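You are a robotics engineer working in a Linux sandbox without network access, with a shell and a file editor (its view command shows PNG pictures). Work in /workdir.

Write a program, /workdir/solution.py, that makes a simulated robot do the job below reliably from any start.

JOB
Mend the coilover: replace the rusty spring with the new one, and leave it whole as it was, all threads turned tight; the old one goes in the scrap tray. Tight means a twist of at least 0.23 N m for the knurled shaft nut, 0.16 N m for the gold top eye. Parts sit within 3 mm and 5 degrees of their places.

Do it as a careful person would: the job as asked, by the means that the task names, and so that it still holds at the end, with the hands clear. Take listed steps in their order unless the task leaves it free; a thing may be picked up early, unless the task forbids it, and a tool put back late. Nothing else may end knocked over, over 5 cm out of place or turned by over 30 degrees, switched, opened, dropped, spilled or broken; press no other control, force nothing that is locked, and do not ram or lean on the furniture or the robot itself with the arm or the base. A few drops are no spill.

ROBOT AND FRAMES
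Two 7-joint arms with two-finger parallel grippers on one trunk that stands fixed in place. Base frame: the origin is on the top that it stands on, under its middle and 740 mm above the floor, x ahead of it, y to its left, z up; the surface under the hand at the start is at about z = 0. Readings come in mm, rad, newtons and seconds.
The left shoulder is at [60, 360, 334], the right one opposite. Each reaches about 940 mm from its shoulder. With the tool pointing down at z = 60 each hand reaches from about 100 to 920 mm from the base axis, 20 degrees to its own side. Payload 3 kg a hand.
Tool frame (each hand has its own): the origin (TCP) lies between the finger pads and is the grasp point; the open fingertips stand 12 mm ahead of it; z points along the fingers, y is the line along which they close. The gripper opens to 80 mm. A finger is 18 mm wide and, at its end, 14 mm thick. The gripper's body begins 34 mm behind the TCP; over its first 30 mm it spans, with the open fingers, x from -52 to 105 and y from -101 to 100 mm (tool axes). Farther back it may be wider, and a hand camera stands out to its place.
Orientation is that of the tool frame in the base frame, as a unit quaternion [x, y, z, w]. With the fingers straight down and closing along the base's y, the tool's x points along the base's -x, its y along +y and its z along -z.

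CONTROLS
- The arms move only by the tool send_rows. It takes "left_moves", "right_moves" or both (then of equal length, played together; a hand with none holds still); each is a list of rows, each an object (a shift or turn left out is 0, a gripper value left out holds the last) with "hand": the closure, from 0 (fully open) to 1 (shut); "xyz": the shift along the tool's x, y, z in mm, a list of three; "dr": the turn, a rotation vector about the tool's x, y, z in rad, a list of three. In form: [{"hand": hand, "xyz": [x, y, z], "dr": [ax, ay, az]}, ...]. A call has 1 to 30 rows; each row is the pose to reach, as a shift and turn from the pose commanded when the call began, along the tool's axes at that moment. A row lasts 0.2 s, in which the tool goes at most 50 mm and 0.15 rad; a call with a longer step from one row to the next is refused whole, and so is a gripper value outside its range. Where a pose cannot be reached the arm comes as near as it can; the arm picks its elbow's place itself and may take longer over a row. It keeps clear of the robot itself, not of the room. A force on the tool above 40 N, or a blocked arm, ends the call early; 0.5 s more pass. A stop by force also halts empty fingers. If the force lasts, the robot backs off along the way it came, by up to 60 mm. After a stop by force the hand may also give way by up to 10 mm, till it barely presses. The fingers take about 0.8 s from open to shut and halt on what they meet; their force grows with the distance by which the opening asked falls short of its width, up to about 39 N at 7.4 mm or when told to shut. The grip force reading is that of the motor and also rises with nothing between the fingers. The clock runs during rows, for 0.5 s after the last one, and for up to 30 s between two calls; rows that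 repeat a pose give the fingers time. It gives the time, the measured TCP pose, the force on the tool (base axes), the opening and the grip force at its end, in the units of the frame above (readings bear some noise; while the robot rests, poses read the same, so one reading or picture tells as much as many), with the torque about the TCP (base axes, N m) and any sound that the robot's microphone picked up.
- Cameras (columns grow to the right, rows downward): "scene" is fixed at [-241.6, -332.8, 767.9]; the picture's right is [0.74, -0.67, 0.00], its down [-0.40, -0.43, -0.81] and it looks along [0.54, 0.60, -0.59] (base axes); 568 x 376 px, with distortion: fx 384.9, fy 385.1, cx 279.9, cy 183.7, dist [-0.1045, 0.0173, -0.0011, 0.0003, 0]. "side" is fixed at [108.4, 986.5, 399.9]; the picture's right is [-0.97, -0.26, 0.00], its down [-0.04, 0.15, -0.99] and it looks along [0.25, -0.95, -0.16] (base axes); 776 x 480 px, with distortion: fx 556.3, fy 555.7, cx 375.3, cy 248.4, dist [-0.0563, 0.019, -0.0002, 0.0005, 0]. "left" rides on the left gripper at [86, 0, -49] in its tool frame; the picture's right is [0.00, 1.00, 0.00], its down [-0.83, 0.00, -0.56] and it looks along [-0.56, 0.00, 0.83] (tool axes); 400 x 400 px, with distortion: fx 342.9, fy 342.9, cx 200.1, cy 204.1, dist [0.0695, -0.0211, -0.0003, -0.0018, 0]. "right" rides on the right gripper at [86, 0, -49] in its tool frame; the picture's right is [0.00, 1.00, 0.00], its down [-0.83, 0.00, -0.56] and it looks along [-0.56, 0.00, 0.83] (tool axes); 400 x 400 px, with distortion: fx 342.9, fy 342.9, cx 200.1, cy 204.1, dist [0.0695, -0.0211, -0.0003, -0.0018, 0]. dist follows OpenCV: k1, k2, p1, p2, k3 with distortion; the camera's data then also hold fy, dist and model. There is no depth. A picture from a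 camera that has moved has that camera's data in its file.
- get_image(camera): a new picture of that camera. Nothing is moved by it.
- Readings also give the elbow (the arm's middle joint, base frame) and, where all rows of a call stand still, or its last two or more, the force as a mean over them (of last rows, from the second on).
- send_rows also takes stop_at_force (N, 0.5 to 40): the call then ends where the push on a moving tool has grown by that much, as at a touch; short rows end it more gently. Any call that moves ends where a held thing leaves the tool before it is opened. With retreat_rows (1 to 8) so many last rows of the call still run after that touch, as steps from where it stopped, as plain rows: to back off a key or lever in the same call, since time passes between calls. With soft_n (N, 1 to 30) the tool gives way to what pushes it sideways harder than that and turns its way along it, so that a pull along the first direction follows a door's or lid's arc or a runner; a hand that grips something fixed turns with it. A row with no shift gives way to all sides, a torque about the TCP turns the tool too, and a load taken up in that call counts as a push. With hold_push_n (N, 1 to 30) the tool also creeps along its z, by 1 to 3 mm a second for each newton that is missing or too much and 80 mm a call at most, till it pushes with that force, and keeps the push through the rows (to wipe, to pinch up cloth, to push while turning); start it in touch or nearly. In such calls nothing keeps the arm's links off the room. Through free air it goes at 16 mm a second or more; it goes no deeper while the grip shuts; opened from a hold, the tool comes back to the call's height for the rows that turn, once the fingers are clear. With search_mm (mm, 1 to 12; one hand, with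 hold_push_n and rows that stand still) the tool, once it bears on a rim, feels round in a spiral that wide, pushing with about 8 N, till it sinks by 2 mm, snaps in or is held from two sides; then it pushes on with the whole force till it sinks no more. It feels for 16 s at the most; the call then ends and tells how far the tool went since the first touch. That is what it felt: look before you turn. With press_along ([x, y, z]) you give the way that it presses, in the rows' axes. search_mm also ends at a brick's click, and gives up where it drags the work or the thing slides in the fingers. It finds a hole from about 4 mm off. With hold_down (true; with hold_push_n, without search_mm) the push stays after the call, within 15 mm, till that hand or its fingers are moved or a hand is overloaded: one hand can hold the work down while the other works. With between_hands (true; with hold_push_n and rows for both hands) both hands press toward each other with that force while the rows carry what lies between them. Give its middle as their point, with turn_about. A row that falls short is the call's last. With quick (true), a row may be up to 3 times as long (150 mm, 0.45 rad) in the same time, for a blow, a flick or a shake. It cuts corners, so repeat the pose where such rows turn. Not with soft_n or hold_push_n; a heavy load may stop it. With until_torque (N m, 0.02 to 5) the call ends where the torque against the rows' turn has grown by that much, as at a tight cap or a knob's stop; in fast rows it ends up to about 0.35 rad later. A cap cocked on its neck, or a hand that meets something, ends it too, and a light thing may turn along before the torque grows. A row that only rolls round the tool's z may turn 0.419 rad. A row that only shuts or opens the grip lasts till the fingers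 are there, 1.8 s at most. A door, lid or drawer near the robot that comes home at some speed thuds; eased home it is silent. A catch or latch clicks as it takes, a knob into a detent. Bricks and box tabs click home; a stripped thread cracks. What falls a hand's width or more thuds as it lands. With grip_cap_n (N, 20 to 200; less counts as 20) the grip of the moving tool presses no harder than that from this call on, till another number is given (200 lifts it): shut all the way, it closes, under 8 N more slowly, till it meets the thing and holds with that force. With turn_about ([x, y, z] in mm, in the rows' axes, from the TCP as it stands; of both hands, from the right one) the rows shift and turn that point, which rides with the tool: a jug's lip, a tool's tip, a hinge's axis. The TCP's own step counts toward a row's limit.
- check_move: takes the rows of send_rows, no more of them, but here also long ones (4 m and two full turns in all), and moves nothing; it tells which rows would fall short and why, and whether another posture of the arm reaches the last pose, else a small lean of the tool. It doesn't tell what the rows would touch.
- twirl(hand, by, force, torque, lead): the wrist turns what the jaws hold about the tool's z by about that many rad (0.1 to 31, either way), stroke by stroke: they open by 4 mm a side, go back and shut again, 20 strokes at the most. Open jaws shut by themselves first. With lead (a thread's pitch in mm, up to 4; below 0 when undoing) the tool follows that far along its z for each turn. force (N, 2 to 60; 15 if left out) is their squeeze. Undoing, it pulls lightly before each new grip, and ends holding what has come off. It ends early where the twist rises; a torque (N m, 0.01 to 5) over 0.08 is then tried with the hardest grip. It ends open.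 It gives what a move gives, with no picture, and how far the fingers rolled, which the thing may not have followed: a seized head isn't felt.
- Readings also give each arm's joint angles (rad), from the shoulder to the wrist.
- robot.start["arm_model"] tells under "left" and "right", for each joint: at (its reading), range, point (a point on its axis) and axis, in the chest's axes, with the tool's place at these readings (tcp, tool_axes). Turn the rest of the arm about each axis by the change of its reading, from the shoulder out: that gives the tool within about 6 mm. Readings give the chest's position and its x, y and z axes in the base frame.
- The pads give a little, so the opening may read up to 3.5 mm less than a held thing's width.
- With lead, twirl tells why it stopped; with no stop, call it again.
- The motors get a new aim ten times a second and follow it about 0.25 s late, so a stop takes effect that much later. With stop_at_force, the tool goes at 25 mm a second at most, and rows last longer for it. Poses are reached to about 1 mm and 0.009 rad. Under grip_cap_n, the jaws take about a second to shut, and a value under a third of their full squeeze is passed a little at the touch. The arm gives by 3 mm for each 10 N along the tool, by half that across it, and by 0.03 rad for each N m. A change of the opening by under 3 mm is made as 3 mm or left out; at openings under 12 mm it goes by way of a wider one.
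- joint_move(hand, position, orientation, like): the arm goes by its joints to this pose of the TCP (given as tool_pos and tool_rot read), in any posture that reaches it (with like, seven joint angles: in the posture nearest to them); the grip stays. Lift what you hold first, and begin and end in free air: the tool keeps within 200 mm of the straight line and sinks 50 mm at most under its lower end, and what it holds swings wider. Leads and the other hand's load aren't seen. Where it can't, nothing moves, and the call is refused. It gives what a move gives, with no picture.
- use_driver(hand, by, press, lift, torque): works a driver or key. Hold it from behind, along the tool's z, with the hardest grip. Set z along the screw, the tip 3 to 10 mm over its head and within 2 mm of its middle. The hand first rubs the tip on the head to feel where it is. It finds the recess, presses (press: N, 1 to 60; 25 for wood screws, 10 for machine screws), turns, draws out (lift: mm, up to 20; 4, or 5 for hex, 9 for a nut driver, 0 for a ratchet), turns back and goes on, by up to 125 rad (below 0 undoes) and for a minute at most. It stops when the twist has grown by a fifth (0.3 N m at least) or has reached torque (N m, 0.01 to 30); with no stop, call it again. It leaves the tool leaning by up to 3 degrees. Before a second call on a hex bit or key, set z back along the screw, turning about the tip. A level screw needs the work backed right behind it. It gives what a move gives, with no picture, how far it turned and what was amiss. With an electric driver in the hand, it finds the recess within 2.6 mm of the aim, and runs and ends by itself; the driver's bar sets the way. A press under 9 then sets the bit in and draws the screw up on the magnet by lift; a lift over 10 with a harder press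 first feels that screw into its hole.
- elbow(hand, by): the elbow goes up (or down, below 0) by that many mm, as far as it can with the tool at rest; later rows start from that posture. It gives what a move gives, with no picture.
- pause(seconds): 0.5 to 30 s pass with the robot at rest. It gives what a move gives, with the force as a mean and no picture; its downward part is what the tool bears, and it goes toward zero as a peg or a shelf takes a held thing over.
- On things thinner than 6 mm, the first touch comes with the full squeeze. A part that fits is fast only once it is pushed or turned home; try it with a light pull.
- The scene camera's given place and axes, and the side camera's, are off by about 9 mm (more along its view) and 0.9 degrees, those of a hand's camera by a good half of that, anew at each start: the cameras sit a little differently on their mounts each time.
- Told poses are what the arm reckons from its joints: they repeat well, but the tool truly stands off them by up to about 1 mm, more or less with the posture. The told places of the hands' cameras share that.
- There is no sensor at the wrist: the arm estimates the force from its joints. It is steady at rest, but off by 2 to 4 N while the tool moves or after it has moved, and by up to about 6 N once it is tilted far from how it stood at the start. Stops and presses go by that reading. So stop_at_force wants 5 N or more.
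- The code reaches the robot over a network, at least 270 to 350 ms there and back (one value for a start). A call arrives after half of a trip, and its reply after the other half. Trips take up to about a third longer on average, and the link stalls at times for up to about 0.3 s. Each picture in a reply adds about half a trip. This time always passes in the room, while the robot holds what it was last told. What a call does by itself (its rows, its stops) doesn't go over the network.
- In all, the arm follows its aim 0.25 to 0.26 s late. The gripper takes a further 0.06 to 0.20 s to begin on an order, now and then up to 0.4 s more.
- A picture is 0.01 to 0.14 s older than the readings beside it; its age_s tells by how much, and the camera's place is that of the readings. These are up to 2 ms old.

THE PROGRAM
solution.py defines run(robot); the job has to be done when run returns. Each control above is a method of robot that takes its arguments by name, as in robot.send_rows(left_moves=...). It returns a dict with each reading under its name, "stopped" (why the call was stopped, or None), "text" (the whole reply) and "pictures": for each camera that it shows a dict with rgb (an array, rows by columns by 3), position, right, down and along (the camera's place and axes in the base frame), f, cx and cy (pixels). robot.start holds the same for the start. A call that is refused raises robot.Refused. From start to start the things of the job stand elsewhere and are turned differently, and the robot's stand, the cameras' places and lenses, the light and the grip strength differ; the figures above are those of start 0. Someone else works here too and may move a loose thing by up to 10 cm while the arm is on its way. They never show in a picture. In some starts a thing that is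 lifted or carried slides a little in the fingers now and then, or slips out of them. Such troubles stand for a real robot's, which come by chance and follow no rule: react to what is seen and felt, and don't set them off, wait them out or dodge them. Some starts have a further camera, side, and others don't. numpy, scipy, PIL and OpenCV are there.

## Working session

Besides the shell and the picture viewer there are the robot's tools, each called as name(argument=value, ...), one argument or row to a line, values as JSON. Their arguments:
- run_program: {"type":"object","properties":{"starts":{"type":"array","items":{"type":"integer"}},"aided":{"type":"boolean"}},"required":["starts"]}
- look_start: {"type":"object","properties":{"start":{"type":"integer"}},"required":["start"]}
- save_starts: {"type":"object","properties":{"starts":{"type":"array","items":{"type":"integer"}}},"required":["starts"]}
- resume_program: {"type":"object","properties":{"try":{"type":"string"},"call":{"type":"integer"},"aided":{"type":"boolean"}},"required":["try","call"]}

Start 0 reads:
clock: 0.0
left_tool_pos: [468.1, 421.5, 475.9]
left_tool_rot: [0.001, 1.0, 0.0, 0.0]
left_wrist_force: [0.0, 0.0, 0.0]
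left_moment: [-0.01, -0.01, 0.01]
left_width: 80.1
left_gripper_force: 0.0
left_joint angles: [-0.105, -0.463, -0.037, 2.169, -0.016, 1.435, -0.136]
left_elbow: [-7.0, 356.0, 654.1]
right_tool_pos: [543.4, -34.2, 454.5]
right_tool_rot: [0.0, 1.0, 0.0, 0.0]
right_wrist_force: [0.0, 0.1, -0.1]
right_moment: [-0.02, 0.0, 0.01]
right_width: 80.1
right_gripper_force: 0.1
right_joint angles: [0.51, 0.065, 0.087, 1.674, -0.005, 1.403, 0.597]
right_elbow: [146.0, -304.1, 644.1]
chest position: [-0.0, -0.0, 334.0]
chest axes: [[1.0, -0.0004, 0.0], [0.0004, 1.0, 0.0], [0.0, 0.0, 1.0]]
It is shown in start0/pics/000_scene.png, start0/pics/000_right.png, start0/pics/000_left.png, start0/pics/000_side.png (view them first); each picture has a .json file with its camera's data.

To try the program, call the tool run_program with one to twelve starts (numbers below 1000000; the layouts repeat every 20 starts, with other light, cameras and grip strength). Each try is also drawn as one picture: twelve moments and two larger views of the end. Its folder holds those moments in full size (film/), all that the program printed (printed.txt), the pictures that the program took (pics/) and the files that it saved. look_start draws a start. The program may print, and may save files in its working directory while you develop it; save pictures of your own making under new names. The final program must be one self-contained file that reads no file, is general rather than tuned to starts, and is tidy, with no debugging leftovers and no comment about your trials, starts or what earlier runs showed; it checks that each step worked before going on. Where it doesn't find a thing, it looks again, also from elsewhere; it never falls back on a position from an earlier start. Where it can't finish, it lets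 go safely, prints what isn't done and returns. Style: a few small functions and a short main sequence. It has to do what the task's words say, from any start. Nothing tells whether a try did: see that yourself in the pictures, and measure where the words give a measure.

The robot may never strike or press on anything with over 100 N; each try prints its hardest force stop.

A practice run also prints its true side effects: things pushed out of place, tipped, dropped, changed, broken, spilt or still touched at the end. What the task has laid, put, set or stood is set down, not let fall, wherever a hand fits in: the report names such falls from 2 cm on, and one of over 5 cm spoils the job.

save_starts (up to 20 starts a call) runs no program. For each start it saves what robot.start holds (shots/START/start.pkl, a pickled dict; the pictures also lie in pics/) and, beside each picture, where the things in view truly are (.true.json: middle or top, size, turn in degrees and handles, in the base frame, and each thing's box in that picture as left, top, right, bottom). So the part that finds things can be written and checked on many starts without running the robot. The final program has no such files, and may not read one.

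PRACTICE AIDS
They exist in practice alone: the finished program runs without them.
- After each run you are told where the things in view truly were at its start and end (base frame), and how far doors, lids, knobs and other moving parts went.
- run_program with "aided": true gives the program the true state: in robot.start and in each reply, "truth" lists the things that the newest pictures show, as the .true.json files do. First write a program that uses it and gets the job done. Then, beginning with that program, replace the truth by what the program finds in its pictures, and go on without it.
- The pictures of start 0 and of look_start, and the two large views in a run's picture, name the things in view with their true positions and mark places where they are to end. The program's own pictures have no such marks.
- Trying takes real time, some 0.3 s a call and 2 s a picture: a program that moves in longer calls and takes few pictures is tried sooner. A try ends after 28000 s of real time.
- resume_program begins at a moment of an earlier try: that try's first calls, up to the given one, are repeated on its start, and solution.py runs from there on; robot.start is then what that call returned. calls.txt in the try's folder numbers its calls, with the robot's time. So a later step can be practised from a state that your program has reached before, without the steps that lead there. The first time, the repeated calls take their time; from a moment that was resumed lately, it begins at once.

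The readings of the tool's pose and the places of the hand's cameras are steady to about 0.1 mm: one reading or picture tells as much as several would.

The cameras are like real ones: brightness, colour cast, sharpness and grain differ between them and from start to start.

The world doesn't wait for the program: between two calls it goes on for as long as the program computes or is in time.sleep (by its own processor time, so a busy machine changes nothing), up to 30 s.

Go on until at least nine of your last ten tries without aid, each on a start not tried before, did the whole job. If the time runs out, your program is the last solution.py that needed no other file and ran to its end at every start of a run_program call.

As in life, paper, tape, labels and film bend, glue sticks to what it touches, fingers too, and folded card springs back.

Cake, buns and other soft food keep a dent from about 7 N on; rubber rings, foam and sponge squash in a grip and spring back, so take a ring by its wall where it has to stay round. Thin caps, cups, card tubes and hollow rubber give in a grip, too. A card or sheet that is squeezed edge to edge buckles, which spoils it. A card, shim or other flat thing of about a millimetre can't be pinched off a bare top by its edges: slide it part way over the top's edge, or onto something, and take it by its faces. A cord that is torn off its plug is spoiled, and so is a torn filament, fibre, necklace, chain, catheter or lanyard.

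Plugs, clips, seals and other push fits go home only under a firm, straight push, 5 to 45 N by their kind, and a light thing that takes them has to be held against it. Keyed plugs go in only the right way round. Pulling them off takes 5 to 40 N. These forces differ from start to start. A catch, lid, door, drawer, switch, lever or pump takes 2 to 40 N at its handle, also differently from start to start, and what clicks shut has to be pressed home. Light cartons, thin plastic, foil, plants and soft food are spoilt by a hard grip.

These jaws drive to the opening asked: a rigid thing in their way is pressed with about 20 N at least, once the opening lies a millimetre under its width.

```bash
cd /workdir; ls -laR . | head -50; for f in start0/pics/*.json; do echo $f; cat $f; echo; done; nproc; python3 -V; pip list 2>/dev/null
```

```text
.:
total 16
drwxr-xr-x  4 agent agent 4096 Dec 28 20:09 .
drwxr-xr-x 22 root  root  4096 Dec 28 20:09 ..
drwxr-xr-x  2 agent agent 4096 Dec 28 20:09 pics
drwxr-xr-x  3 agent agent 4096 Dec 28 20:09 start0

./pics:
total 8
drwxr-xr-x 2 agent agent 4096 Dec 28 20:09 .
drwxr-xr-x 4 agent agent 4096 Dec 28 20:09 ..

./start0:
total 12
drwxr-xr-x 3 agent agent 4096 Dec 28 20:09 .
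drwxr-xr-x 4 agent agent 4096 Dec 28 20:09 ..
drwxr-xr-x 2 agent agent 4096 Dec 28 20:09 pics

./start0/pics:
total 1260
drwxr-xr-x 2 agent agent   4096 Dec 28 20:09 .
drwxr-xr-x 3 agent agent   4096 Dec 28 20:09 ..
-rw-r--r-- 1 agent agent    270 Jan  1  1970 000_left.json
-rw-r--r-- 1 agent agent 213349 Jan  1  1970 000_left.png
-rw-r--r-- 1 agent agent    272 Jan  1  1970 000_right.json
-rw-r--r-- 1 agent agent 201552 Jan  1  1970 000_right.png
-rw-r--r-- 1 agent agent    274 Jan  1  1970 000_scene.json
-rw-r--r-- 1 agent agent 296839 Jan  1  1970 000_scene.png
-rw-r--r-- 1 agent agent    273 Jan  1  1970 000_side.json
-rw-r--r-- 1 agent agent 541573 Jan  1  1970 000_side.png
start0/pics/000_left.json
{"position": [381.5, 420.8, 524.6], "right": [0.002, 1.0, 0.0011], "down": [0.8278, -0.0023, 0.561], "along": [0.561, -0.0002, -0.8279], "f": 342.9, "cx": 200.1, "cy": 204.1, "fy": 342.9, "dist": [0.0695, -0.0211, -0.0003, -0.0018, 0], "model": "radial", "age_s": 0.084}
start0/pics/000_right.json
{"position": [457.5, -35.6, 503.0], "right": [0.0006, 1.0, 0.0014], "down": [0.8275, -0.0013, 0.5616], "along": [0.5616, 0.0007, -0.8275], "f": 342.9, "cx": 200.1, "cy": 204.1, "fy": 342.9, "dist": [0.0695, -0.0211, -0.0003, -0.0018, 0], "model": "radial", "age_s": 0.071}
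start0/pics/000_scene.json
{"position": [-241.6, -332.8, 767.9], "right": [0.7392, -0.6735, 0.0], "down": [-0.396, -0.4347, -0.8088], "along": [0.5447, 0.5979, -0.588], "f": 384.9, "cx": 279.9, "cy": 183.7, "fy": 385.1, "dist": [-0.1045, 0.0173, -0.0011, 0.0003, 0], "model": "radial", "age_s": 0.085}
start0/pics/000_side.json
{"position": [108.4, 986.5, 399.9], "right": [-0.9668, -0.2557, 0.0], "down": [-0.0408, 0.1543, -0.9872], "along": [0.2524, -0.9544, -0.1596], "f": 556.3, "cx": 375.3, "cy": 248.4, "fy": 555.7, "dist": [-0.0563, 0.019, -0.0002, 0.0005, 0], "model": "radial", "age_s": 0.07}
2
Python 3.13.15
```

View /workdir/start0/pics/000_scene.png

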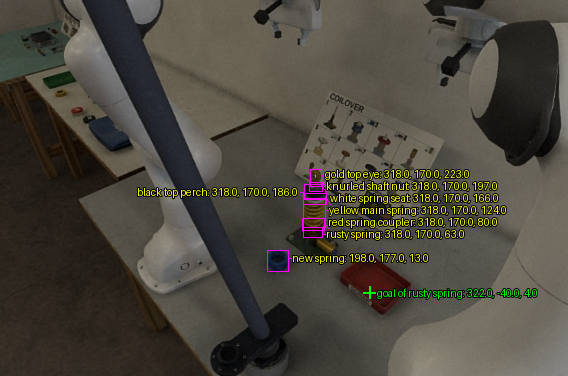

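View /workdir/start0/pics/000_right.png

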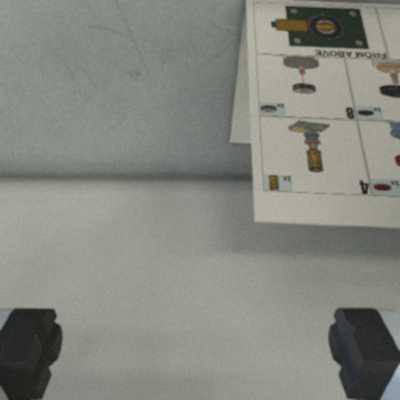

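View /workdir/start0/pics/000_left.png

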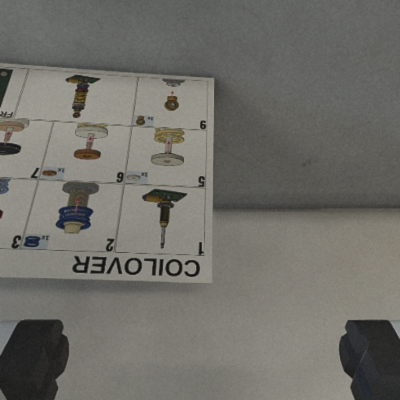

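View /workdir/start0/pics/000_side.png

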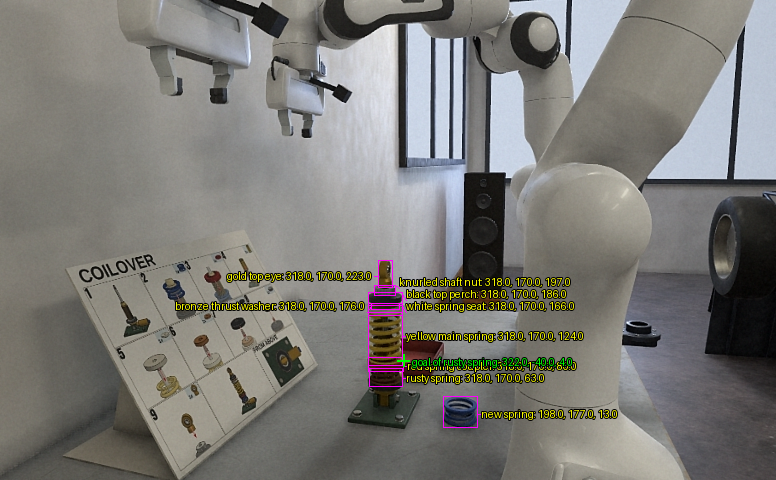

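save_starts(
  starts=[0,1,2,3,4,5,6,7,8,9,10,11,12,13,14,15,16,17,18,19],
)

```text
shots/0: start.pkl, pics/000_scene.true.json, pics/000_right.true.json, pics/000_left.true.json, pics/000_side.true.json
shots/1: start.pkl, pics/000_scene.true.json, pics/000_right.true.json, pics/000_left.true.json, pics/000_side.true.json
shots/2: start.pkl, pics/000_scene.true.json, pics/000_right.true.json, pics/000_left.true.json, pics/000_side.true.json
shots/3: start.pkl, pics/000_scene.true.json, pics/000_right.true.json, pics/000_left.true.json, pics/000_side.true.json
shots/4: start.pkl, pics/000_scene.true.json, pics/000_right.true.json, pics/000_left.true.json, pics/000_side.true.json
shots/5: start.pkl, pics/000_scene.true.json, pics/000_right.true.json, pics/000_left.true.json, pics/000_side.true.json
shots/6: start.pkl, pics/000_scene.true.json, pics/000_right.true.json, pics/000_left.true.json, pics/000_side.true.json
shots/7: start.pkl, pics/000_scene.true.json, pics/000_right.true.json, pics/000_left.true.json, pics/000_side.true.json
shots/8: start.pkl, pics/000_scene.true.json, pics/000_right.true.json, pics/000_left.true.json, pics/000_side.true.json
shots/9: start.pkl, pics/000_scene.true.json, pics/000_right.true.json, pics/000_left.true.json, pics/000_side.true.json
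shots/10: start.pkl, pics/000_scene.true.json, pics/000_right.true.json, pics/000_left.true.json, pics/000_side.true.json
shots/11: start.pkl, pics/000_scene.true.json, pics/000_right.true.json, pics/000_left.true.json, pics/000_side.true.json
shots/12: start.pkl, pics/000_scene.true.json, pics/000_right.true.json, pics/000_left.true.json, pics/000_side.true.json
shots/13: start.pkl, pics/000_scene.true.json, pics/000_right.true.json, pics/000_left.true.json, pics/000_side.true.json
shots/14: start.pkl, pics/000_scene.true.json, pics/000_right.true.json, pics/000_left.true.json, pics/000_side.true.json
shots/15: start.pkl, pics/000_scene.true.json, pics/000_right.true.json, pics/000_left.true.json, pics/000_side.true.json
shots/16: start.pkl, pics/000_scene.true.json, pics/000_right.true.json, pics/000_left.true.json, pics/000_side.true.json
shots/17: start.pkl, pics/000_scene.true.json, pics/000_right.true.json, pics/000_left.true.json, pics/000_side.true.json
shots/18: start.pkl, pics/000_scene.true.json, pics/000_right.true.json, pics/000_left.true.json, pics/000_side.true.json
shots/19: start.pkl, pics/000_scene.true.json, pics/000_right.true.json, pics/000_left.true.json, pics/000_side.true.json
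```

```bash
cd /workdir; ls -R shots/0; cat shots/0/pics/000_scene.true.json; echo; cat shots/0/pics/000_side.true.json; python3 -c "
import pickle
s=pickle.load(open('shots/0/start.pkl','rb'))
for k,v in s.items():
    if k=='pictures':
        for c,p in v.items(): print(c,{a:(b if a!='rgb' else b.shape) for a,b in p.items()})
    else: print(k,':',v)
"
```

```text
shots/0:
pics
start.pkl

shots/0/pics:
000_left.json
000_left.png
000_left.true.json
000_right.json
000_right.png
000_right.true.json
000_scene.json
000_scene.png
000_scene.true.json
000_side.json
000_side.png
000_side.true.json
{"time_s": 0.0, "things": [{"name": "new spring", "centre": [198.0, 177.0, 13.0], "size": [52.0, 50.0, 27.0], "yaw": 117.0, "tilt": 0, "foot_top_z": [0.0, 26.0], "box": [267, 250, 288, 271]}, {"name": "red spring coupler", "centre": [318.0, 170.0, 80.0], "size": [56.0, 56.0, 16.0], "yaw": -90.0, "tilt": 0, "foot_top_z": [72.0, 88.0], "box": [302, 218, 324, 230]}, {"name": "yellow main spring", "centre": [318.0, 170.0, 124.0], "size": [56.0, 56.0, 82.0], "yaw": -90.0, "tilt": 0, "foot_top_z": [83.0, 165.0], "box": [303, 199, 325, 227]}, {"name": "white spring seat", "centre": [318.0, 170.0, 166.0], "size": [54.0, 54.0, 12.0], "yaw": -90.0, "tilt": 0, "foot_top_z": [160.0, 172.0], "box": [303, 193, 326, 204]}, {"name": "bronze thrust washer", "centre": [318.0, 170.0, 176.0], "size": [42.0, 42.0, 8.0], "yaw": -90.0, "tilt": 0, "foot_top_z": [172.0, 180.0]}, {"name": "black top perch", "centre": [318.0, 170.0, 186.0], "size": [52.0, 52.0, 12.0], "yaw": -90.0, "tilt": 0, "foot_top_z": [180.0, 192.0], "box": [304, 184, 326, 198]}, {"name": "knurled shaft nut", "centre": [318.0, 170.0, 197.0], "size": [31.0, 30.0, 10.0], "yaw": -90.0, "tilt": 0, "foot_top_z": [192.0, 202.0], "box": [309,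 182, 322, 191]}, {"name": "gold top eye", "centre": [318.0, 170.0, 223.0], "size": [30.0, 22.0, 39.0], "yaw": -90.0, "tilt": 0, "foot_top_z": [203.0, 243.0], "box": [310, 169, 321, 186]}, {"name": "rusty spring", "centre": [318.0, 170.0, 63.0], "size": [52.0, 50.0, 27.0], "yaw": -90.0, "tilt": 0, "foot_top_z": [50.0, 76.0], "box": [303, 227, 322, 237]}, {"name": "scrap", "top": [322.0, -40.0, 4.0], "size": [134.0, 104.0], "yaw": -92.0}]}
{"time_s": 0.0, "things": [{"name": "new spring", "centre": [198.0, 177.0, 13.0], "size": [52.0, 50.0, 27.0], "yaw": 117.0, "tilt": 0, "foot_top_z": [0.0, 26.0], "box": [443, 396, 477, 427]}, {"name": "red spring coupler", "centre": [318.0, 170.0, 80.0], "size": [56.0, 56.0, 16.0], "yaw": -90.0, "tilt": 0, "foot_top_z": [72.0, 88.0], "box": [368, 357, 403, 371]}, {"name": "yellow main spring", "centre": [318.0, 170.0, 124.0], "size": [56.0, 56.0, 82.0], "yaw": -90.0, "tilt": 0, "foot_top_z": [83.0, 165.0], "box": [368, 312, 402, 365]}, {"name": "white spring seat", "centre": [318.0, 170.0, 166.0], "size": [54.0, 54.0, 12.0], "yaw": -90.0, "tilt": 0, "foot_top_z": [160.0, 172.0], "box": [368, 303, 402, 315]}, {"name": "bronze thrust washer", "centre": [318.0, 170.0, 176.0], "size": [42.0, 42.0, 8.0], "yaw": -90.0, "tilt": 0, "foot_top_z": [172.0, 180.0], "box": [371, 303, 399, 309]}, {"name": "black top perch", "centre": [318.0, 170.0, 186.0], "size": [52.0, 52.0, 12.0], "yaw": -90.0, "tilt": 0, "foot_top_z": [180.0, 192.0], "box": [368, 292, 402, 305]}, {"name": "knurled shaft nut", "centre": [318.0, 170.0, 197.0], "size": [31.0, 30.0, 10.0], "yaw": -90.0, "tilt": 0, "foot_top_z": [192.0, 202.0], "box": [374, 285, 395, 295]}, {"name": "gold top eye", "centre": [318.0, 170.0, 223.0], "size": [30.0, 22.0, 39.0], "yaw": -90.0, "tilt": 0, "foot_top_z":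 [203.0, 243.0], "box": [378, 260, 392, 287]}, {"name": "rusty spring", "centre": [318.0, 170.0, 63.0], "size": [52.0, 50.0, 27.0], "yaw": -90.0, "tilt": 0, "foot_top_z": [50.0, 76.0], "box": [369, 368, 402, 386]}, {"name": "scrap", "top": [322.0, -40.0, 4.0], "size": [134.0, 104.0], "yaw": -92.0}]}stopped : None
text : clock: 0.0
left_tool_pos: [468.1, 421.5, 475.9]
left_tool_rot: [0.001, 1.0, 0.0, 0.0]
left_wrist_force: [0.0, 0.0, 0.0]
left_moment: [-0.01, -0.01, 0.01]
left_width: 80.1
left_gripper_force: 0.0
left_joint angles: [-0.105, -0.463, -0.037, 2.169, -0.016, 1.435, -0.136]
left_elbow: [-7.0, 356.0, 654.1]
right_tool_pos: [543.4, -34.2, 454.5]
right_tool_rot: [0.0, 1.0, 0.0, 0.0]
right_wrist_force: [0.0, 0.1, -0.1]
right_moment: [-0.02, 0.0, 0.01]
right_width: 80.1
right_gripper_force: 0.1
right_joint angles: [0.51, 0.065, 0.087, 1.674, -0.005, 1.403, 0.597]
right_elbow: [146.0, -304.1, 644.1]
chest position: [-0.0, -0.0, 334.0]
chest axes: [[1.0, -0.0004, 0.0], [0.0004, 1.0, 0.0], [0.0, 0.0, 1.0]]
clock : 0.0
left_tool_pos : [468.1, 421.5, 475.9]
left_tool_rot : [0.001, 1.0, 0.0, 0.0]
left_wrist_force : [0.0, 0.0, 0.0]
left_moment : [-0.01, -0.01, 0.01]
left_width : 80.1
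left_gripper_force : 0.0
left_joint angles : [-0.105, -0.463, -0.037, 2.169, -0.016, 1.435, -0.136]
left_elbow : [-7.0, 356.0, 654.1]
right_tool_pos : [543.4, -34.2, 454.5]
right_tool_rot : [0.0, 1.0, 0.0, 0.0]
right_wrist_force : [0.0, 0.1, -0.1]
right_moment : [-0.02, 0.0, 0.01]
right_width : 80.1
right_gripper_force : 0.1
right_joint angles : [0.51, 0.065, 0.087, 1.674, -0.005, 1.403, 0.597]
right_elbow : [146.0, -304.1, 644.1]
chest position : [-0.0, -0.0, 334.0]
chest axes : [[1.0, -0.0004, 0.0], [0.0004, 1.0, 0.0], [0.0, 0.0, 1.0]]
scene {'position': array([-241.6, -332.8,  767.9]), 'right': array([ 0.7392, -0.6735,  0.    ]), 'down': array([-0.396 , -0.4347, -0.8088]), 'along': array([ 0.5447,  0.5979, -0.588 ]), 'f': 384.9, 'cx': 279.9, 'cy': 183.7, 'fy': 385.1, 'dist': array([-0.1045,  0.0173, -0.0011,  0.0003,  0.    ]), 'model': 'radial', 'age_s': 0.085, 'rgb': (376, 568, 3)}
right {'position': array([457.5, -35.6, 503. ]), 'right': array([6.0e-04, 1.0e+00, 1.4e-03]), 'down': array([ 0.8275, -0.0013,  0.5616]), 'along': array([ 5.616e-01,  7.000e-04, -8.275e-01]), 'f': 342.9, 'cx': 200.1, 'cy': 204.1, 'fy': 342.9, 'dist': array([ 0.0695, -0.0211, -0.0003, -0.0018,  0.    ]), 'model': 'radial', 'age_s': 0.071, 'rgb': (400, 400, 3)}
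left {'position': array([381.5, 420.8, 524.6]), 'right': array([0.002 , 1.    , 0.0011]), 'down': array([ 0.8278, -0.0023,  0.561 ]), 'along': array([ 5.610e-01, -2.000e-04, -8.279e-01]), 'f': 342.9, 'cx': 200.1, 'cy': 204.1, 'fy': 342.9, 'dist': array([ 0.0695, -0.0211, -0.0003, -0.0018,  0.    ]), 'model': 'radial', 'age_s': 0.084, 'rgb': (400, 400, 3)}
side {'position': array([108.4, 986.5, 399.9]), 'right': array([-0.9668, -0.2557,  0.    ]), 'down': array([-0.0408,  0.1543, -0.9872]), 'along': array([ 0.2524, -0.9544, -0.1596]), 'f': 556.3, 'cx': 375.3, 'cy': 248.4, 'fy': 555.7, 'dist': array([-0.0563,  0.019 , -0.0002,  0.0005,  0.    ]), 'model': 'radial', 'age_s': 0.07, 'rgb': (480, 776, 3)}
arm_model : {'left': {'at': [-0.10455, -0.46251, -0.0363, 2.17014, -0.01641, 1.43414, -0.13614], 'range': [[-2.86234, 2.86234], [-1.72788, 1.72788], [-2.86234, 2.86234], [0.10472, 3.03687], [-2.86234, 2.86234], [-0.57596, 3.12414], [-3.64774, 2.07694]], 'point': [[60.0, 360.0, 0.0], [60.0, 360.0, 0.0], [-80.2, 345.3, 282.8], [-7.2, 356.0, 319.6], [380.8, 409.9, 348.9], [380.8, 409.9, 348.9], [467.9, 421.8, 241.8]], 'axis': [[0.0, 0.0, -1.0], [-0.1044, 0.9945, 0.0], [0.4438, 0.0466, -0.8949], [-0.1366, 0.9905, -0.0162], [-0.9816, -0.1331, 0.1366], [-0.1344, 0.9909, 0.0001], [0.0004, 0.0, 1.0]], 'slides': [False, False, False, False, False, False, False], 'tcp': [467.9, 421.8, 141.8], 'tool_axes': [[-1.0, 0.0014, 0.0004], [0.0014, 1.0, 0.0], [-0.0004, 0.0, -1.0]]}, 'right': {'at': [0.50999, 0.0644, 0.08639, 1.67377, -0.00576, 1.40359, 0.59725], 'range': [[-2.86234, 2.86234], [-1.72788, 1.72788], [-2.86234, 2.86234], [0.10472, 3.03687], [-2.86234, 2.86234], [-0.57596, 3.12414], [-3.64774, 2.07694]], 'point': [[60.0, -360.0, 0.0], [60.0, -360.0, 0.0], [77.7, -350.1, 315.4], [145.8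, -303.8, 310.1], [470.6, -83.6, 327.6], [470.6, -83.6, 327.6], [543.4, -34.1, 220.6]], 'axis': [[0.0, 0.0, 1.0], [-0.4881, 0.8728, 0.0], [0.0561, 0.0314, 0.9979], [-0.5615, 0.8275, 0.0056], [0.8154, 0.5545, -0.1663], [-0.5623, 0.8269, -0.0002], [0.0003, 0.0, -1.0]], 'slides': [False, False, False, False, False, False, False], 'tcp': [543.4, -34.1, 120.6], 'tool_axes': [[-1.0, 0.0, -0.0003], [0.0, 1.0, 0.0], [0.0003, 0.0, -1.0]]}}
```

```bash
cd /workdir; python3 -c "
import json,pickle
for i in range(20):
    T={}
    for c in ['scene','side','left','right']:
        try:
            for t in json.load(open(f'shots/{i}/pics/000_{c}.true.json'))['things']: T.setdefault(t['name'],t)
        except Exception as e: print(e)
    s=pickle.load(open(f'shots/{i}/start.pkl','rb'))
    print(i,list(s['pictures']), s['left_tool_pos'],s['right_tool_pos'],s['chest position'],s['pictures']['scene']['position'],s['pictures']['scene']['rgb'].shape,s['pictures']['left']['rgb'].shape,s['pictures']['left']['f'])
    for n,t in T.items(): print('    ',n,t.get('centre',t.get('top')),t['size'],t['yaw'],t.get('foot_top_z'))
" | head -300
```

```text
0 ['scene', 'right', 'left', 'side'] [468.1, 421.5, 475.9] [543.4, -34.2, 454.5] [-0.0, -0.0, 334.0] [-241.6 -332.8  767.9] (376, 568, 3) (400, 400, 3) 342.9
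     new spring [198.0, 177.0, 13.0] [52.0, 50.0, 27.0] 117.0 [0.0, 26.0]
     red spring coupler [318.0, 170.0, 80.0] [56.0, 56.0, 16.0] -90.0 [72.0, 88.0]
     yellow main spring [318.0, 170.0, 124.0] [56.0, 56.0, 82.0] -90.0 [83.0, 165.0]
     white spring seat [318.0, 170.0, 166.0] [54.0, 54.0, 12.0] -90.0 [160.0, 172.0]
     bronze thrust washer [318.0, 170.0, 176.0] [42.0, 42.0, 8.0] -90.0 [172.0, 180.0]
     black top perch [318.0, 170.0, 186.0] [52.0, 52.0, 12.0] -90.0 [180.0, 192.0]
     knurled shaft nut [318.0, 170.0, 197.0] [31.0, 30.0, 10.0] -90.0 [192.0, 202.0]
     gold top eye [318.0, 170.0, 223.0] [30.0, 22.0, 39.0] -90.0 [203.0, 243.0]
     rusty spring [318.0, 170.0, 63.0] [52.0, 50.0, 27.0] -90.0 [50.0, 76.0]
     scrap [322.0, -40.0, 4.0] [134.0, 104.0] -92.0 None
1 ['scene', 'right', 'left', 'side'] [490.4, 288.3, 501.1] [554.5, -201.9, 466.8] [-0.1, 0.0, 334.0] [ 330.1 -624.7  897.5] (376, 568, 3) (400, 400, 3) 342.9
     new spring [133.0, 41.0, 13.0] [52.0, 50.0, 27.0] -10.0 [0.0, 26.0]
     red spring coupler [268.0, 70.0, 80.0] [56.0, 56.0, 16.0] -90.0 [72.0, 88.0]
     yellow main spring [268.0, 70.0, 124.0] [56.0, 56.0, 82.0] -90.0 [83.0, 165.0]
     white spring seat [268.0, 70.0, 166.0] [54.0, 54.0, 12.0] -90.0 [160.0, 172.0]
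     black top perch [268.0, 70.0, 186.0] [52.0, 52.0, 12.0] -90.0 [180.0, 192.0]
     knurled shaft nut [268.0, 70.0, 197.0] [31.0, 30.0, 10.0] -90.0 [192.0, 202.0]
     gold top eye [268.0, 70.0, 223.0] [30.0, 22.0, 39.0] -90.0 [203.0, 243.0]
     rusty spring [268.0, 70.0, 63.0] [52.0, 50.0, 27.0] -90.0 [50.0, 76.0]
     scrap [289.0, -202.0, 4.0] [134.0, 104.0] -112.0 None
2 ['scene', 'right', 'left', 'side'] [571.5, 162.1, 525.4] [473.3, -275.9, 513.7] [0.1, -0.1, 333.9] [ 167.5 -672.4  746.7] (376, 568, 3) (400, 400, 3) 342.9
     new spring [406.0, 276.0, 13.0] [52.0, 50.0, 27.0] 46.0 [0.0, 26.0]
     red spring coupler [368.0, -30.0, 80.0] [56.0, 56.0, 16.0] -90.0 [72.0, 88.0]
     yellow main spring [368.0, -30.0, 124.0] [56.0, 56.0, 82.0] -90.0 [83.0, 165.0]
     white spring seat [368.0, -30.0, 166.0] [54.0, 54.0, 12.0] -90.0 [160.0, 172.0]
     bronze thrust washer [368.0, -30.0, 176.0] [42.0, 42.0, 8.0] -90.0 [172.0, 180.0]
     black top perch [368.0, -30.0, 186.0] [52.0, 52.0, 12.0] -90.0 [180.0, 192.0]
     knurled shaft nut [368.0, -30.0, 197.0] [31.0, 30.0, 10.0] -90.0 [192.0, 202.0]
     gold top eye [368.0, -30.0, 223.0] [30.0, 22.0, 39.0] -90.0 [203.0, 243.0]
     rusty spring [368.0, -30.0, 63.0] [52.0, 50.0, 27.0] -90.0 [50.0, 76.0]
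     scrap [388.0, -234.0, 4.0] [134.0, 104.0] -95.0 None
     leaflet [624.0, 108.0, 133.0] [420.0, 193.0, 265.0] -85.0 [0.0, 265.0]
3 ['scene', 'right', 'left', 'side'] [367.4, 428.0, 479.1] [483.1, 44.7, 432.4] [-0.0, -0.0, 334.1] [-189.8 -392.8  733.3] (376, 568, 3) (400, 400, 3) 342.9
     new spring [220.0, 307.0, 13.0] [52.0, 50.0, 27.0] 61.0 [0.0, 26.0]
     red spring coupler [268.0, 170.0, 80.0] [56.0, 56.0, 16.0] -90.0 [72.0, 88.0]
     yellow main spring [268.0, 170.0, 124.0] [56.0, 56.0, 82.0] -90.0 [83.0, 165.0]
     white spring seat [268.0, 170.0, 166.0] [54.0, 54.0, 12.0] -90.0 [160.0, 172.0]
     bronze thrust washer [268.0, 170.0, 176.0] [42.0, 42.0, 8.0] -90.0 [172.0, 180.0]
     black top perch [268.0, 170.0, 186.0] [52.0, 52.0, 12.0] -90.0 [180.0, 192.0]
     knurled shaft nut [268.0, 170.0, 197.0] [31.0, 30.0, 10.0] -90.0 [192.0, 202.0]
     gold top eye [268.0, 170.0, 223.0] [30.0, 22.0, 39.0] -90.0 [203.0, 243.0]
     rusty spring [268.0, 170.0, 63.0] [52.0, 50.0, 27.0] -90.0 [50.0, 76.0]
     scrap [457.0, -21.0, 4.0] [134.0, 104.0] -118.0 None
     scrap tray [457.0, -21.0, 14.0] [140.0, 110.0, 28.0] -118.0 [0.0, 28.0]
     leaflet [546.0, 388.0, 133.0] [420.0, 193.0, 265.0] -95.0 [0.0, 265.0]
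4 ['scene', 'right', 'left', 'side'] [563.0, 332.0, 418.0] [476.9, -86.0, 499.8] [0.2, -0.1, 334.0] [220.5 885.3 777.8] (376, 568, 3) (400, 400, 3) 342.9
     new spring [360.0, 290.0, 13.0] [52.0, 50.0, 27.0] -143.0 [0.0, 26.0]
     red spring coupler [368.0, 70.0, 80.0] [56.0, 56.0, 16.0] -90.0 [72.0, 88.0]
     yellow main spring [368.0, 70.0, 124.0] [56.0, 56.0, 82.0] -90.0 [83.0, 165.0]
     white spring seat [368.0, 70.0, 166.0] [54.0, 54.0, 12.0] -90.0 [160.0, 172.0]
     bronze thrust washer [368.0, 70.0, 176.0] [42.0, 42.0, 8.0] -90.0 [172.0, 180.0]
     black top perch [368.0, 70.0, 186.0] [52.0, 52.0, 12.0] -90.0 [180.0, 192.0]
     knurled shaft nut [368.0, 70.0, 197.0] [31.0, 30.0, 10.0] -90.0 [192.0, 202.0]
     gold top eye [368.0, 70.0, 223.0] [30.0, 22.0, 39.0] -90.0 [203.0, 243.0]
     rusty spring [368.0, 70.0, 63.0] [52.0, 50.0, 27.0] -90.0 [50.0, 76.0]
     scrap [469.0, -258.0, 4.0] [134.0, 104.0] -65.0 None
     leaflet [575.0, 350.0, 133.0] [420.0, 193.0, 265.0] -103.0 [0.0, 265.0]
5 ['scene', 'right', 'left', 'side'] [463.1, 338.2, 511.6] [475.9, -95.2, 524.3] [0.2, 0.0, 334.2] [-27.8 996.3 436. ] (376, 568, 3) (400, 400, 3) 342.9
     new spring [329.0, 255.0, 13.0] [52.0, 50.0, 27.0] -34.0 [0.0, 26.0]
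     red spring coupler [368.0, 120.0, 80.0] [56.0, 56.0, 16.0] -90.0 [72.0, 88.0]
     yellow main spring [368.0, 120.0, 124.0] [56.0, 56.0, 82.0] -90.0 [83.0, 165.0]
     white spring seat [368.0, 120.0, 166.0] [54.0, 54.0, 12.0] -90.0 [160.0, 172.0]
     bronze thrust washer [368.0, 120.0, 176.0] [42.0, 42.0, 8.0] -90.0 [172.0, 180.0]
     black top perch [368.0, 120.0, 186.0] [52.0, 52.0, 12.0] -90.0 [180.0, 192.0]
     knurled shaft nut [368.0, 120.0, 197.0] [31.0, 30.0, 10.0] -90.0 [192.0, 202.0]
     gold top eye [368.0, 120.0, 223.0] [30.0, 22.0, 39.0] -90.0 [203.0, 243.0]
     rusty spring [368.0, 120.0, 63.0] [52.0, 50.0, 27.0] -90.0 [50.0, 76.0]
     scrap [438.0, -118.0, 4.0] [134.0, 104.0] -54.0 None
     leaflet [546.0, 400.0, 133.0] [420.0, 193.0, 265.0] -90.0 [0.0, 265.0]
6 ['scene', 'right', 'left', 'side'] [392.8, 550.3, 431.1] [408.9, 33.1, 491.7] [0.0, 0.2, 333.9] [-444.  -505.5 1021. ] (376, 568, 3) (400, 400, 3) 342.9
     new spring [293.0, 332.0, 13.0] [52.0, 50.0, 27.0] -109.0 [0.0, 26.0]
     red spring coupler [318.0, 170.0, 80.0] [56.0, 56.0, 16.0] -90.0 [72.0, 88.0]
     yellow main spring [318.0, 170.0, 124.0] [56.0, 56.0, 82.0] -90.0 [83.0, 165.0]
     white spring seat [318.0, 170.0, 166.0] [54.0, 54.0, 12.0] -90.0 [160.0, 172.0]
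     bronze thrust washer [318.0, 170.0, 176.0] [42.0, 42.0, 8.0] -90.0 [172.0, 180.0]
     black top perch [318.0, 170.0, 186.0] [52.0, 52.0, 12.0] -90.0 [180.0, 192.0]
     knurled shaft nut [318.0, 170.0, 197.0] [31.0, 30.0, 10.0] -90.0 [192.0, 202.0]
     gold top eye [318.0, 170.0, 223.0] [30.0, 22.0, 39.0] -90.0 [203.0, 243.0]
     rusty spring [318.0, 170.0, 63.0] [52.0, 50.0, 27.0] -90.0 [50.0, 76.0]
     scrap [271.0, -96.0, 4.0] [134.0, 104.0] -82.0 None
7 ['scene', 'right', 'left', 'side'] [355.0, 406.7, 464.2] [475.6, 95.4, 443.4] [0.0, 0.0, 334.0] [-69.2 663.  838.7] (376, 568, 3) (400, 400, 3) 342.9
     new spring [320.0, 423.0, 13.0] [52.0, 50.0, 27.0] 24.0 [0.0, 26.0]
     red spring coupler [368.0, 220.0, 80.0] [56.0, 56.0, 16.0] -90.0 [72.0, 88.0]
     yellow main spring [368.0, 220.0, 124.0] [56.0, 56.0, 82.0] -90.0 [83.0, 165.0]
     white spring seat [368.0, 220.0, 166.0] [54.0, 54.0, 12.0] -90.0 [160.0, 172.0]
     bronze thrust washer [368.0, 220.0, 176.0] [42.0, 42.0, 8.0] -90.0 [172.0, 180.0]
     black top perch [368.0, 220.0, 186.0] [52.0, 52.0, 12.0] -90.0 [180.0, 192.0]
     knurled shaft nut [368.0, 220.0, 197.0] [31.0, 30.0, 10.0] -90.0 [192.0, 202.0]
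     gold top eye [368.0, 220.0, 223.0] [30.0, 22.0, 39.0] -90.0 [203.0, 243.0]
     rusty spring [368.0, 220.0, 63.0] [52.0, 50.0, 27.0] -90.0 [50.0, 76.0]
     scrap [429.0, -76.0, 4.0] [134.0, 104.0] -118.0 None
     leaflet [574.0, 277.0, 133.0] [420.0, 193.0, 265.0] -76.0 [0.0, 265.0]
8 ['scene', 'right', 'left', 'side'] [525.2, 391.5, 517.5] [408.5, -34.4, 487.3] [-0.1, 0.1, 334.0] [-182.   979.6 1053.5] (376, 568, 3) (400, 400, 3) 342.9
     new spring [284.0, 224.0, 13.0] [52.0, 50.0, 27.0] 17.0 [0.0, 26.0]
     red spring coupler [318.0, 120.0, 80.0] [56.0, 56.0, 16.0] -90.0 [72.0, 88.0]
     yellow main spring [318.0, 120.0, 124.0] [56.0, 56.0, 82.0] -90.0 [83.0, 165.0]
     white spring seat [318.0, 120.0, 166.0] [54.0, 54.0, 12.0] -90.0 [160.0, 172.0]
     bronze thrust washer [318.0, 120.0, 176.0] [42.0, 42.0, 8.0] -90.0 [172.0, 180.0]
     black top perch [318.0, 120.0, 186.0] [52.0, 52.0, 12.0] -90.0 [180.0, 192.0]
     knurled shaft nut [318.0, 120.0, 197.0] [31.0, 30.0, 10.0] -90.0 [192.0, 202.0]
     gold top eye [318.0, 120.0, 223.0] [30.0, 22.0, 39.0] -90.0 [203.0, 243.0]
     rusty spring [318.0, 120.0, 63.0] [52.0, 50.0, 27.0] -90.0 [50.0, 76.0]
     scrap [514.0, -128.0, 4.0] [134.0, 104.0] -92.0 None
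     leaflet [507.0, 319.0, 133.0] [420.0, 193.0, 265.0] -98.0 [0.0, 265.0]
9 ['scene', 'right', 'left', 'side'] [613.2, 292.0, 519.4] [642.9, -216.2, 477.7] [-0.1, 0.0, 333.9] [ 525.7 -668.   771.1] (376, 568, 3) (400, 400, 3) 342.9
     new spring [228.0, 49.0, 13.0] [52.0, 50.0, 27.0] -161.0 [0.0, 26.0]
     red spring coupler [318.0, 70.0, 80.0] [56.0, 56.0, 16.0] -90.0 [72.0, 88.0]
     yellow main spring [318.0, 70.0, 124.0] [56.0, 56.0, 82.0] -90.0 [83.0, 165.0]
     white spring seat [318.0, 70.0, 166.0] [54.0, 54.0, 12.0] -90.0 [160.0, 172.0]
     bronze thrust washer [318.0, 70.0, 176.0] [42.0, 42.0, 8.0] -90.0 [172.0, 180.0]
     black top perch [318.0, 70.0, 186.0] [52.0, 52.0, 12.0] -90.0 [180.0, 192.0]
     knurled shaft nut [318.0, 70.0, 197.0] [31.0, 30.0, 10.0] -90.0 [192.0, 202.0]
     gold top eye [318.0, 70.0, 223.0] [30.0, 22.0, 39.0] -90.0 [203.0, 243.0]
     rusty spring [318.0, 70.0, 63.0] [52.0, 50.0, 27.0] -90.0 [50.0, 76.0]
     scrap [349.0, -222.0, 4.0] [134.0, 104.0] -51.0 None
10 ['scene', 'right', 'left', 'side'] [497.3, 482.8, 464.7] [409.4, -33.2, 511.6] [-0.0, -0.1, 333.9] [   1.7 1009.3  477.7] (376, 568, 3) (400, 400, 3) 342.9
     new spring [161.0, 217.0, 13.0] [52.0, 50.0, 27.0] -167.0 [0.0, 26.0]
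     red spring coupler [268.0, 120.0, 80.0] [56.0, 56.0, 16.0] -90.0 [72.0, 88.0]
     yellow main spring [268.0, 120.0, 124.0] [56.0, 56.0, 82.0] -90.0 [83.0, 165.0]
     white spring seat [268.0, 120.0, 166.0] [54.0, 54.0, 12.0] -90.0 [160.0, 172.0]
     bronze thrust washer [268.0, 120.0, 176.0] [42.0, 42.0, 8.0] -90.0 [172.0, 180.0]
     black top perch [268.0, 120.0, 186.0] [52.0, 52.0, 12.0] -90.0 [180.0, 192.0]
     knurled shaft nut [268.0, 120.0, 197.0] [31.0, 30.0, 10.0] -90.0 [192.0, 202.0]
     gold top eye [268.0, 120.0, 223.0] [30.0, 22.0, 39.0] -90.0 [203.0, 243.0]
     rusty spring [268.0, 120.0, 63.0] [52.0, 50.0, 27.0] -90.0 [50.0, 76.0]
     scrap [251.0, -237.0, 4.0] [134.0, 104.0] -104.0 None
     leaflet [537.0, 322.0, 133.0] [420.0, 193.0, 265.0] -86.0 [0.0, 265.0]
11 ['scene', 'right', 'left', 'side'] [467.7, 370.7, 434.6] [663.0, -106.6, 433.5] [0.2, 0.1, 334.0] [-85.9 660.4 697.6] (376, 568, 3) (400, 400, 3) 342.9
     new spring [282.0, 338.0, 13.0] [52.0, 50.0, 27.0] -160.0 [0.0, 26.0]
     red spring coupler [368.0, 120.0, 80.0] [56.0, 56.0, 16.0] -90.0 [72.0, 88.0]
     yellow main spring [368.0, 120.0, 124.0] [56.0, 56.0, 82.0] -90.0 [83.0, 165.0]
     white spring seat [368.0, 120.0, 166.0] [54.0, 54.0, 12.0] -90.0 [160.0, 172.0]
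     bronze thrust washer [368.0, 120.0, 176.0] [42.0, 42.0, 8.0] -90.0 [172.0, 180.0]
     black top perch [368.0, 120.0, 186.0] [52.0, 52.0, 12.0] -90.0 [180.0, 192.0]
     knurled shaft nut [368.0, 120.0, 197.0] [31.0, 30.0, 10.0] -90.0 [192.0, 202.0]
     gold top eye [368.0, 120.0, 223.0] [30.0, 22.0, 39.0] -90.0 [203.0, 243.0]
     rusty spring [368.0, 120.0, 63.0] [52.0, 50.0, 27.0] -90.0 [50.0, 76.0]
     scrap [363.0, -121.0, 4.0] [134.0, 104.0] -114.0 None
     leaflet [554.0, 213.0, 133.0] [420.0, 193.0, 265.0] -81.0 [0.0, 265.0]
12 ['scene', 'right', 'left', 'side'] [548.4, 241.8, 522.1] [621.3, -245.9, 418.5] [-0.2, 0.0, 333.8] [ -88.4  995.8 1059.2] (376, 568, 3) (400, 400, 3) 342.9
     new spring [246.0, 149.0, 13.0] [52.0, 50.0, 27.0] 56.0 [0.0, 26.0]
     red spring coupler [318.0, 20.0, 80.0] [56.0, 56.0, 16.0] -90.0 [72.0, 88.0]
     yellow main spring [318.0, 20.0, 124.0] [56.0, 56.0, 82.0] -90.0 [83.0, 165.0]
     white spring seat [318.0, 20.0, 166.0] [54.0, 54.0, 12.0] -90.0 [160.0, 172.0]
     bronze thrust washer [318.0, 20.0, 176.0] [42.0, 42.0, 8.0] -90.0 [172.0, 180.0]
     black top perch [318.0, 20.0, 186.0] [52.0, 52.0, 12.0] -90.0 [180.0, 192.0]
     knurled shaft nut [318.0, 20.0, 197.0] [31.0, 30.0, 10.0] -90.0 [192.0, 202.0]
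     gold top eye [318.0, 20.0, 223.0] [30.0, 22.0, 39.0] -90.0 [203.0, 243.0]
     rusty spring [318.0, 20.0, 63.0] [52.0, 50.0, 27.0] -90.0 [50.0, 76.0]
     scrap [283.0, -164.0, 4.0] [134.0, 104.0] -90.0 None
     leaflet [546.0, 268.0, 133.0] [420.0, 193.0, 265.0] -92.0 [0.0, 265.0]
13 ['scene', 'right', 'left', 'side'] [561.9, 243.3, 521.7] [509.5, -240.2, 506.7] [-0.0, 0.2, 334.0] [ 18.9 656.3 751.6] (376, 568, 3) (400, 400, 3) 342.9
     new spring [343.0, 136.0, 13.0] [52.0, 50.0, 27.0] -154.0 [0.0, 26.0]
     red spring coupler [368.0, 20.0, 80.0] [56.0, 56.0, 16.0] -90.0 [72.0, 88.0]
     yellow main spring [368.0, 20.0, 124.0] [56.0, 56.0, 82.0] -90.0 [83.0, 165.0]
     white spring seat [368.0, 20.0, 166.0] [54.0, 54.0, 12.0] -90.0 [160.0, 172.0]
     bronze thrust washer [368.0, 20.0, 176.0] [42.0, 42.0, 8.0] -90.0 [172.0, 180.0]
     black top perch [368.0, 20.0, 186.0] [52.0, 52.0, 12.0] -90.0 [180.0, 192.0]
     knurled shaft nut [368.0, 20.0, 197.0] [31.0, 30.0, 10.0] -90.0 [192.0, 202.0]
     gold top eye [368.0, 20.0, 223.0] [30.0, 22.0, 39.0] -90.0 [203.0, 243.0]
     rusty spring [368.0, 20.0, 63.0] [52.0, 50.0, 27.0] -90.0 [50.0, 76.0]
     scrap [393.0, -186.0, 4.0] [134.0, 104.0] -90.0 None
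     leaflet [581.0, 182.0, 133.0] [420.0, 193.0, 265.0] -88.0 [0.0, 265.0]
14 ['scene', 'right', 'left', 'side'] [483.7, 181.0, 504.6] [560.6, -222.9, 423.5] [0.1, -0.0, 334.0] [  517.5 -1048.1   932.8] (376, 568, 3) (400, 400, 3) 342.9
     new spring [195.0, 153.0, 13.0] [52.0, 50.0, 27.0] 146.0 [0.0, 26.0]
     red spring coupler [268.0, 20.0, 80.0] [56.0, 56.0, 16.0] -90.0 [72.0, 88.0]
     yellow main spring [268.0, 20.0, 124.0] [56.0, 56.0, 82.0] -90.0 [83.0, 165.0]
     white spring seat [268.0, 20.0, 166.0] [54.0, 54.0, 12.0] -90.0 [160.0, 172.0]
     bronze thrust washer [268.0, 20.0, 176.0] [42.0, 42.0, 8.0] -90.0 [172.0, 180.0]
     black top perch [268.0, 20.0, 186.0] [52.0, 52.0, 12.0] -90.0 [180.0, 192.0]
     knurled shaft nut [268.0, 20.0, 197.0] [31.0, 30.0, 10.0] -90.0 [192.0, 202.0]
     gold top eye [268.0, 20.0, 223.0] [30.0, 22.0, 39.0] -90.0 [203.0, 243.0]
     rusty spring [268.0, 20.0, 63.0] [52.0, 50.0, 27.0] -90.0 [50.0, 76.0]
     scrap [443.0, -282.0, 4.0] [134.0, 104.0] -106.0 None
     leaflet [492.0, 84.0, 133.0] [420.0, 193.0, 265.0] -78.0 [0.0, 265.0]
     scrap tray [443.0, -282.0, 14.0] [140.0, 110.0, 28.0] -106.0 [0.0, 28.0]
15 ['scene', 'right', 'left', 'side'] [595.5, 343.8, 510.9] [589.6, -116.8, 435.1] [0.1, 0.0, 334.1] [101.8 802.  820.9] (376, 568, 3) (400, 400, 3) 342.9
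     new spring [211.0, 135.0, 13.0] [52.0, 50.0, 27.0] -122.0 [0.0, 26.0]
     red spring coupler [318.0, 70.0, 80.0] [56.0, 56.0, 16.0] -90.0 [72.0, 88.0]
     yellow main spring [318.0, 70.0, 124.0] [56.0, 56.0, 82.0] -90.0 [83.0, 165.0]
     white spring seat [318.0, 70.0, 166.0] [54.0, 54.0, 12.0] -90.0 [160.0, 172.0]
     bronze thrust washer [318.0, 70.0, 176.0] [42.0, 42.0, 8.0] -90.0 [172.0, 180.0]
     black top perch [318.0, 70.0, 186.0] [52.0, 52.0, 12.0] -90.0 [180.0, 192.0]
     knurled shaft nut [318.0, 70.0, 197.0] [31.0, 30.0, 10.0] -90.0 [192.0, 202.0]
     gold top eye [318.0, 70.0, 223.0] [30.0, 22.0, 39.0] -90.0 [203.0, 243.0]
     rusty spring [318.0, 70.0, 63.0] [52.0, 50.0, 27.0] -90.0 [50.0, 76.0]
     scrap [407.0, -167.0, 4.0] [134.0, 104.0] -123.0 None
     leaflet [601.0, 277.0, 133.0] [420.0, 193.0, 265.0] -97.0 [0.0, 265.0]
16 ['scene', 'right', 'left', 'side'] [404.6, 320.8, 477.3] [469.9, -121.7, 441.8] [-0.1, 0.0, 334.2] [ 336.3 -902.2 1029.8] (376, 568, 3) (400, 400, 3) 342.9
     new spring [69.0, 170.0, 13.0] [52.0, 50.0, 27.0] 131.0 [0.0, 26.0]
     red spring coupler [218.0, 70.0, 80.0] [56.0, 56.0, 16.0] -90.0 [72.0, 88.0]
     yellow main spring [218.0, 70.0, 124.0] [56.0, 56.0, 82.0] -90.0 [83.0, 165.0]
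     white spring seat [218.0, 70.0, 166.0] [54.0, 54.0, 12.0] -90.0 [160.0, 172.0]
     bronze thrust washer [218.0, 70.0, 176.0] [42.0, 42.0, 8.0] -90.0 [172.0, 180.0]
     black top perch [218.0, 70.0, 186.0] [52.0, 52.0, 12.0] -90.0 [180.0, 192.0]
     knurled shaft nut [218.0, 70.0, 197.0] [31.0, 30.0, 10.0] -90.0 [192.0, 202.0]
     gold top eye [218.0, 70.0, 223.0] [30.0, 22.0, 39.0] -90.0 [203.0, 243.0]
     rusty spring [218.0, 70.0, 63.0] [52.0, 50.0, 27.0] -90.0 [50.0, 76.0]
     scrap [261.0, -142.0, 4.0] [134.0, 104.0] -67.0 None
     leaflet [504.0, 257.0, 133.0] [420.0, 193.0, 265.0] -96.0 [0.0, 265.0]
17 ['scene', 'right', 'left', 'side'] [442.0, 300.4, 519.9] [621.2, -196.0, 503.5] [0.0, 0.0, 334.1] [-257.7  852.6  944.3] (376, 568, 3) (400, 400, 3) 342.9
     new spring [330.0, 176.0, 13.0] [52.0, 50.0, 27.0] -46.0 [0.0, 26.0]
     red spring coupler [368.0, 70.0, 80.0] [56.0, 56.0, 16.0] -90.0 [72.0, 88.0]
     yellow main spring [368.0, 70.0, 124.0] [56.0, 56.0, 82.0] -90.0 [83.0, 165.0]
     white spring seat [368.0, 70.0, 166.0] [54.0, 54.0, 12.0] -90.0 [160.0, 172.0]
     bronze thrust washer [368.0, 70.0, 176.0] [42.0, 42.0, 8.0] -90.0 [172.0, 180.0]
     black top perch [368.0, 70.0, 186.0] [52.0, 52.0, 12.0] -90.0 [180.0, 192.0]
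     knurled shaft nut [368.0, 70.0, 197.0] [31.0, 30.0, 10.0] -90.0 [192.0, 202.0]
     gold top eye [368.0, 70.0, 223.0] [30.0, 22.0, 39.0] -90.0 [203.0, 243.0]
     rusty spring [368.0, 70.0, 63.0] [52.0, 50.0, 27.0] -90.0 [50.0, 76.0]
     scrap [449.0, -212.0, 4.0] [134.0, 104.0] -72.0 None
     leaflet [533.0, 245.0, 133.0] [420.0, 193.0, 265.0] -83.0 [0.0, 265.0]
18 ['scene', 'right', 'left', 'side'] [487.4, 221.1, 507.7] [628.6, -260.1, 498.8] [0.1, 0.0, 334.0] [ -91.3 1310.1 1064.3] (376, 568, 3) (400, 400, 3) 342.9
     new spring [410.0, 192.0, 13.0] [52.0, 50.0, 27.0] 36.0 [0.0, 26.0]
     red spring coupler [368.0, 70.0, 80.0] [56.0, 56.0, 16.0] -90.0 [72.0, 88.0]
     yellow main spring [368.0, 70.0, 124.0] [56.0, 56.0, 82.0] -90.0 [83.0, 165.0]
     white spring seat [368.0, 70.0, 166.0] [54.0, 54.0, 12.0] -90.0 [160.0, 172.0]
     bronze thrust washer [368.0, 70.0, 176.0] [42.0, 42.0, 8.0] -90.0 [172.0, 180.0]
     black top perch [368.0, 70.0, 186.0] [52.0, 52.0, 12.0] -90.0 [180.0, 192.0]
     knurled shaft nut [368.0, 70.0, 197.0] [31.0, 30.0, 10.0] -90.0 [192.0, 202.0]
     gold top eye [368.0, 70.0, 223.0] [30.0, 22.0, 39.0] -90.0 [203.0, 243.0]
     rusty spring [368.0, 70.0, 63.0] [52.0, 50.0, 27.0] -90.0 [50.0, 76.0]
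     scrap [485.0, -212.0, 4.0] [134.0, 104.0] -107.0 None
19 ['scene', 'right', 'left', 'side'] [505.6, 346.0, 438.4] [565.9, -181.0, 498.5] [0.0, 0.0, 334.0] [138.7 857.5 842.2] (376, 568, 3) (400, 400, 3) 342.9
     new spring [260.0, 193.0, 13.0] [52.0, 50.0, 27.0] -89.0 [0.0, 26.0]
     red spring coupler [268.0, 70.0, 80.0] [56.0, 56.0, 16.0] -90.0 [72.0, 88.0]
     yellow main spring [268.0, 70.0, 124.0] [56.0, 56.0, 82.0] -90.0 [83.0, 165.0]
     white spring seat [268.0, 70.0, 166.0] [54.0, 54.0, 12.0] -90.0 [160.0, 172.0]
     bronze thrust washer [268.0, 70.0, 176.0] [42.0, 42.0, 8.0] -90.0 [172.0, 180.0]
     black top perch [268.0, 70.0, 186.0] [52.0, 52.0, 12.0] -90.0 [180.0, 192.0]
     knurled shaft nut [268.0, 70.0, 197.0] [31.0, 30.0, 10.0] -90.0 [192.0, 202.0]
     gold top eye [268.0, 70.0, 223.0] [30.0, 22.0, 39.0] -90.0 [203.0, 243.0]
     rusty spring [268.0, 70.0, 63.0] [52.0, 50.0, 27.0] -90.0 [50.0, 76.0]
     scrap [213.0, -181.0, 4.0] [134.0, 104.0] -69.0 None
     leaflet [527.0, 361.0, 133.0] [420.0, 193.0, 265.0] -102.0 [0.0, 265.0]
```

```bash
cd /workdir; python3 -c "
import cv2,numpy as np
ims=[]
for i in range(20):
    im=cv2.imread(f'shots/{i}/pics/000_scene.png'); im=cv2.resize(im,(480,320)); cv2.putText(im,str(i),(5,20),0,0.7,(0,255,0),2); ims.append(im)
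cv2.imwrite('m_scene.png',np.vstack([np.hstack(ims[r*4:r*4+4]) for r in range(5)]))
im=cv2.imread('shots/0/pics/000_side.png'); cv2.imwrite('z0.png',cv2.resize(im[220:480,50:500],None,fx=4,fy=4,interpolation=cv2.INTER_CUBIC))
"
```

```text
(no output)
```

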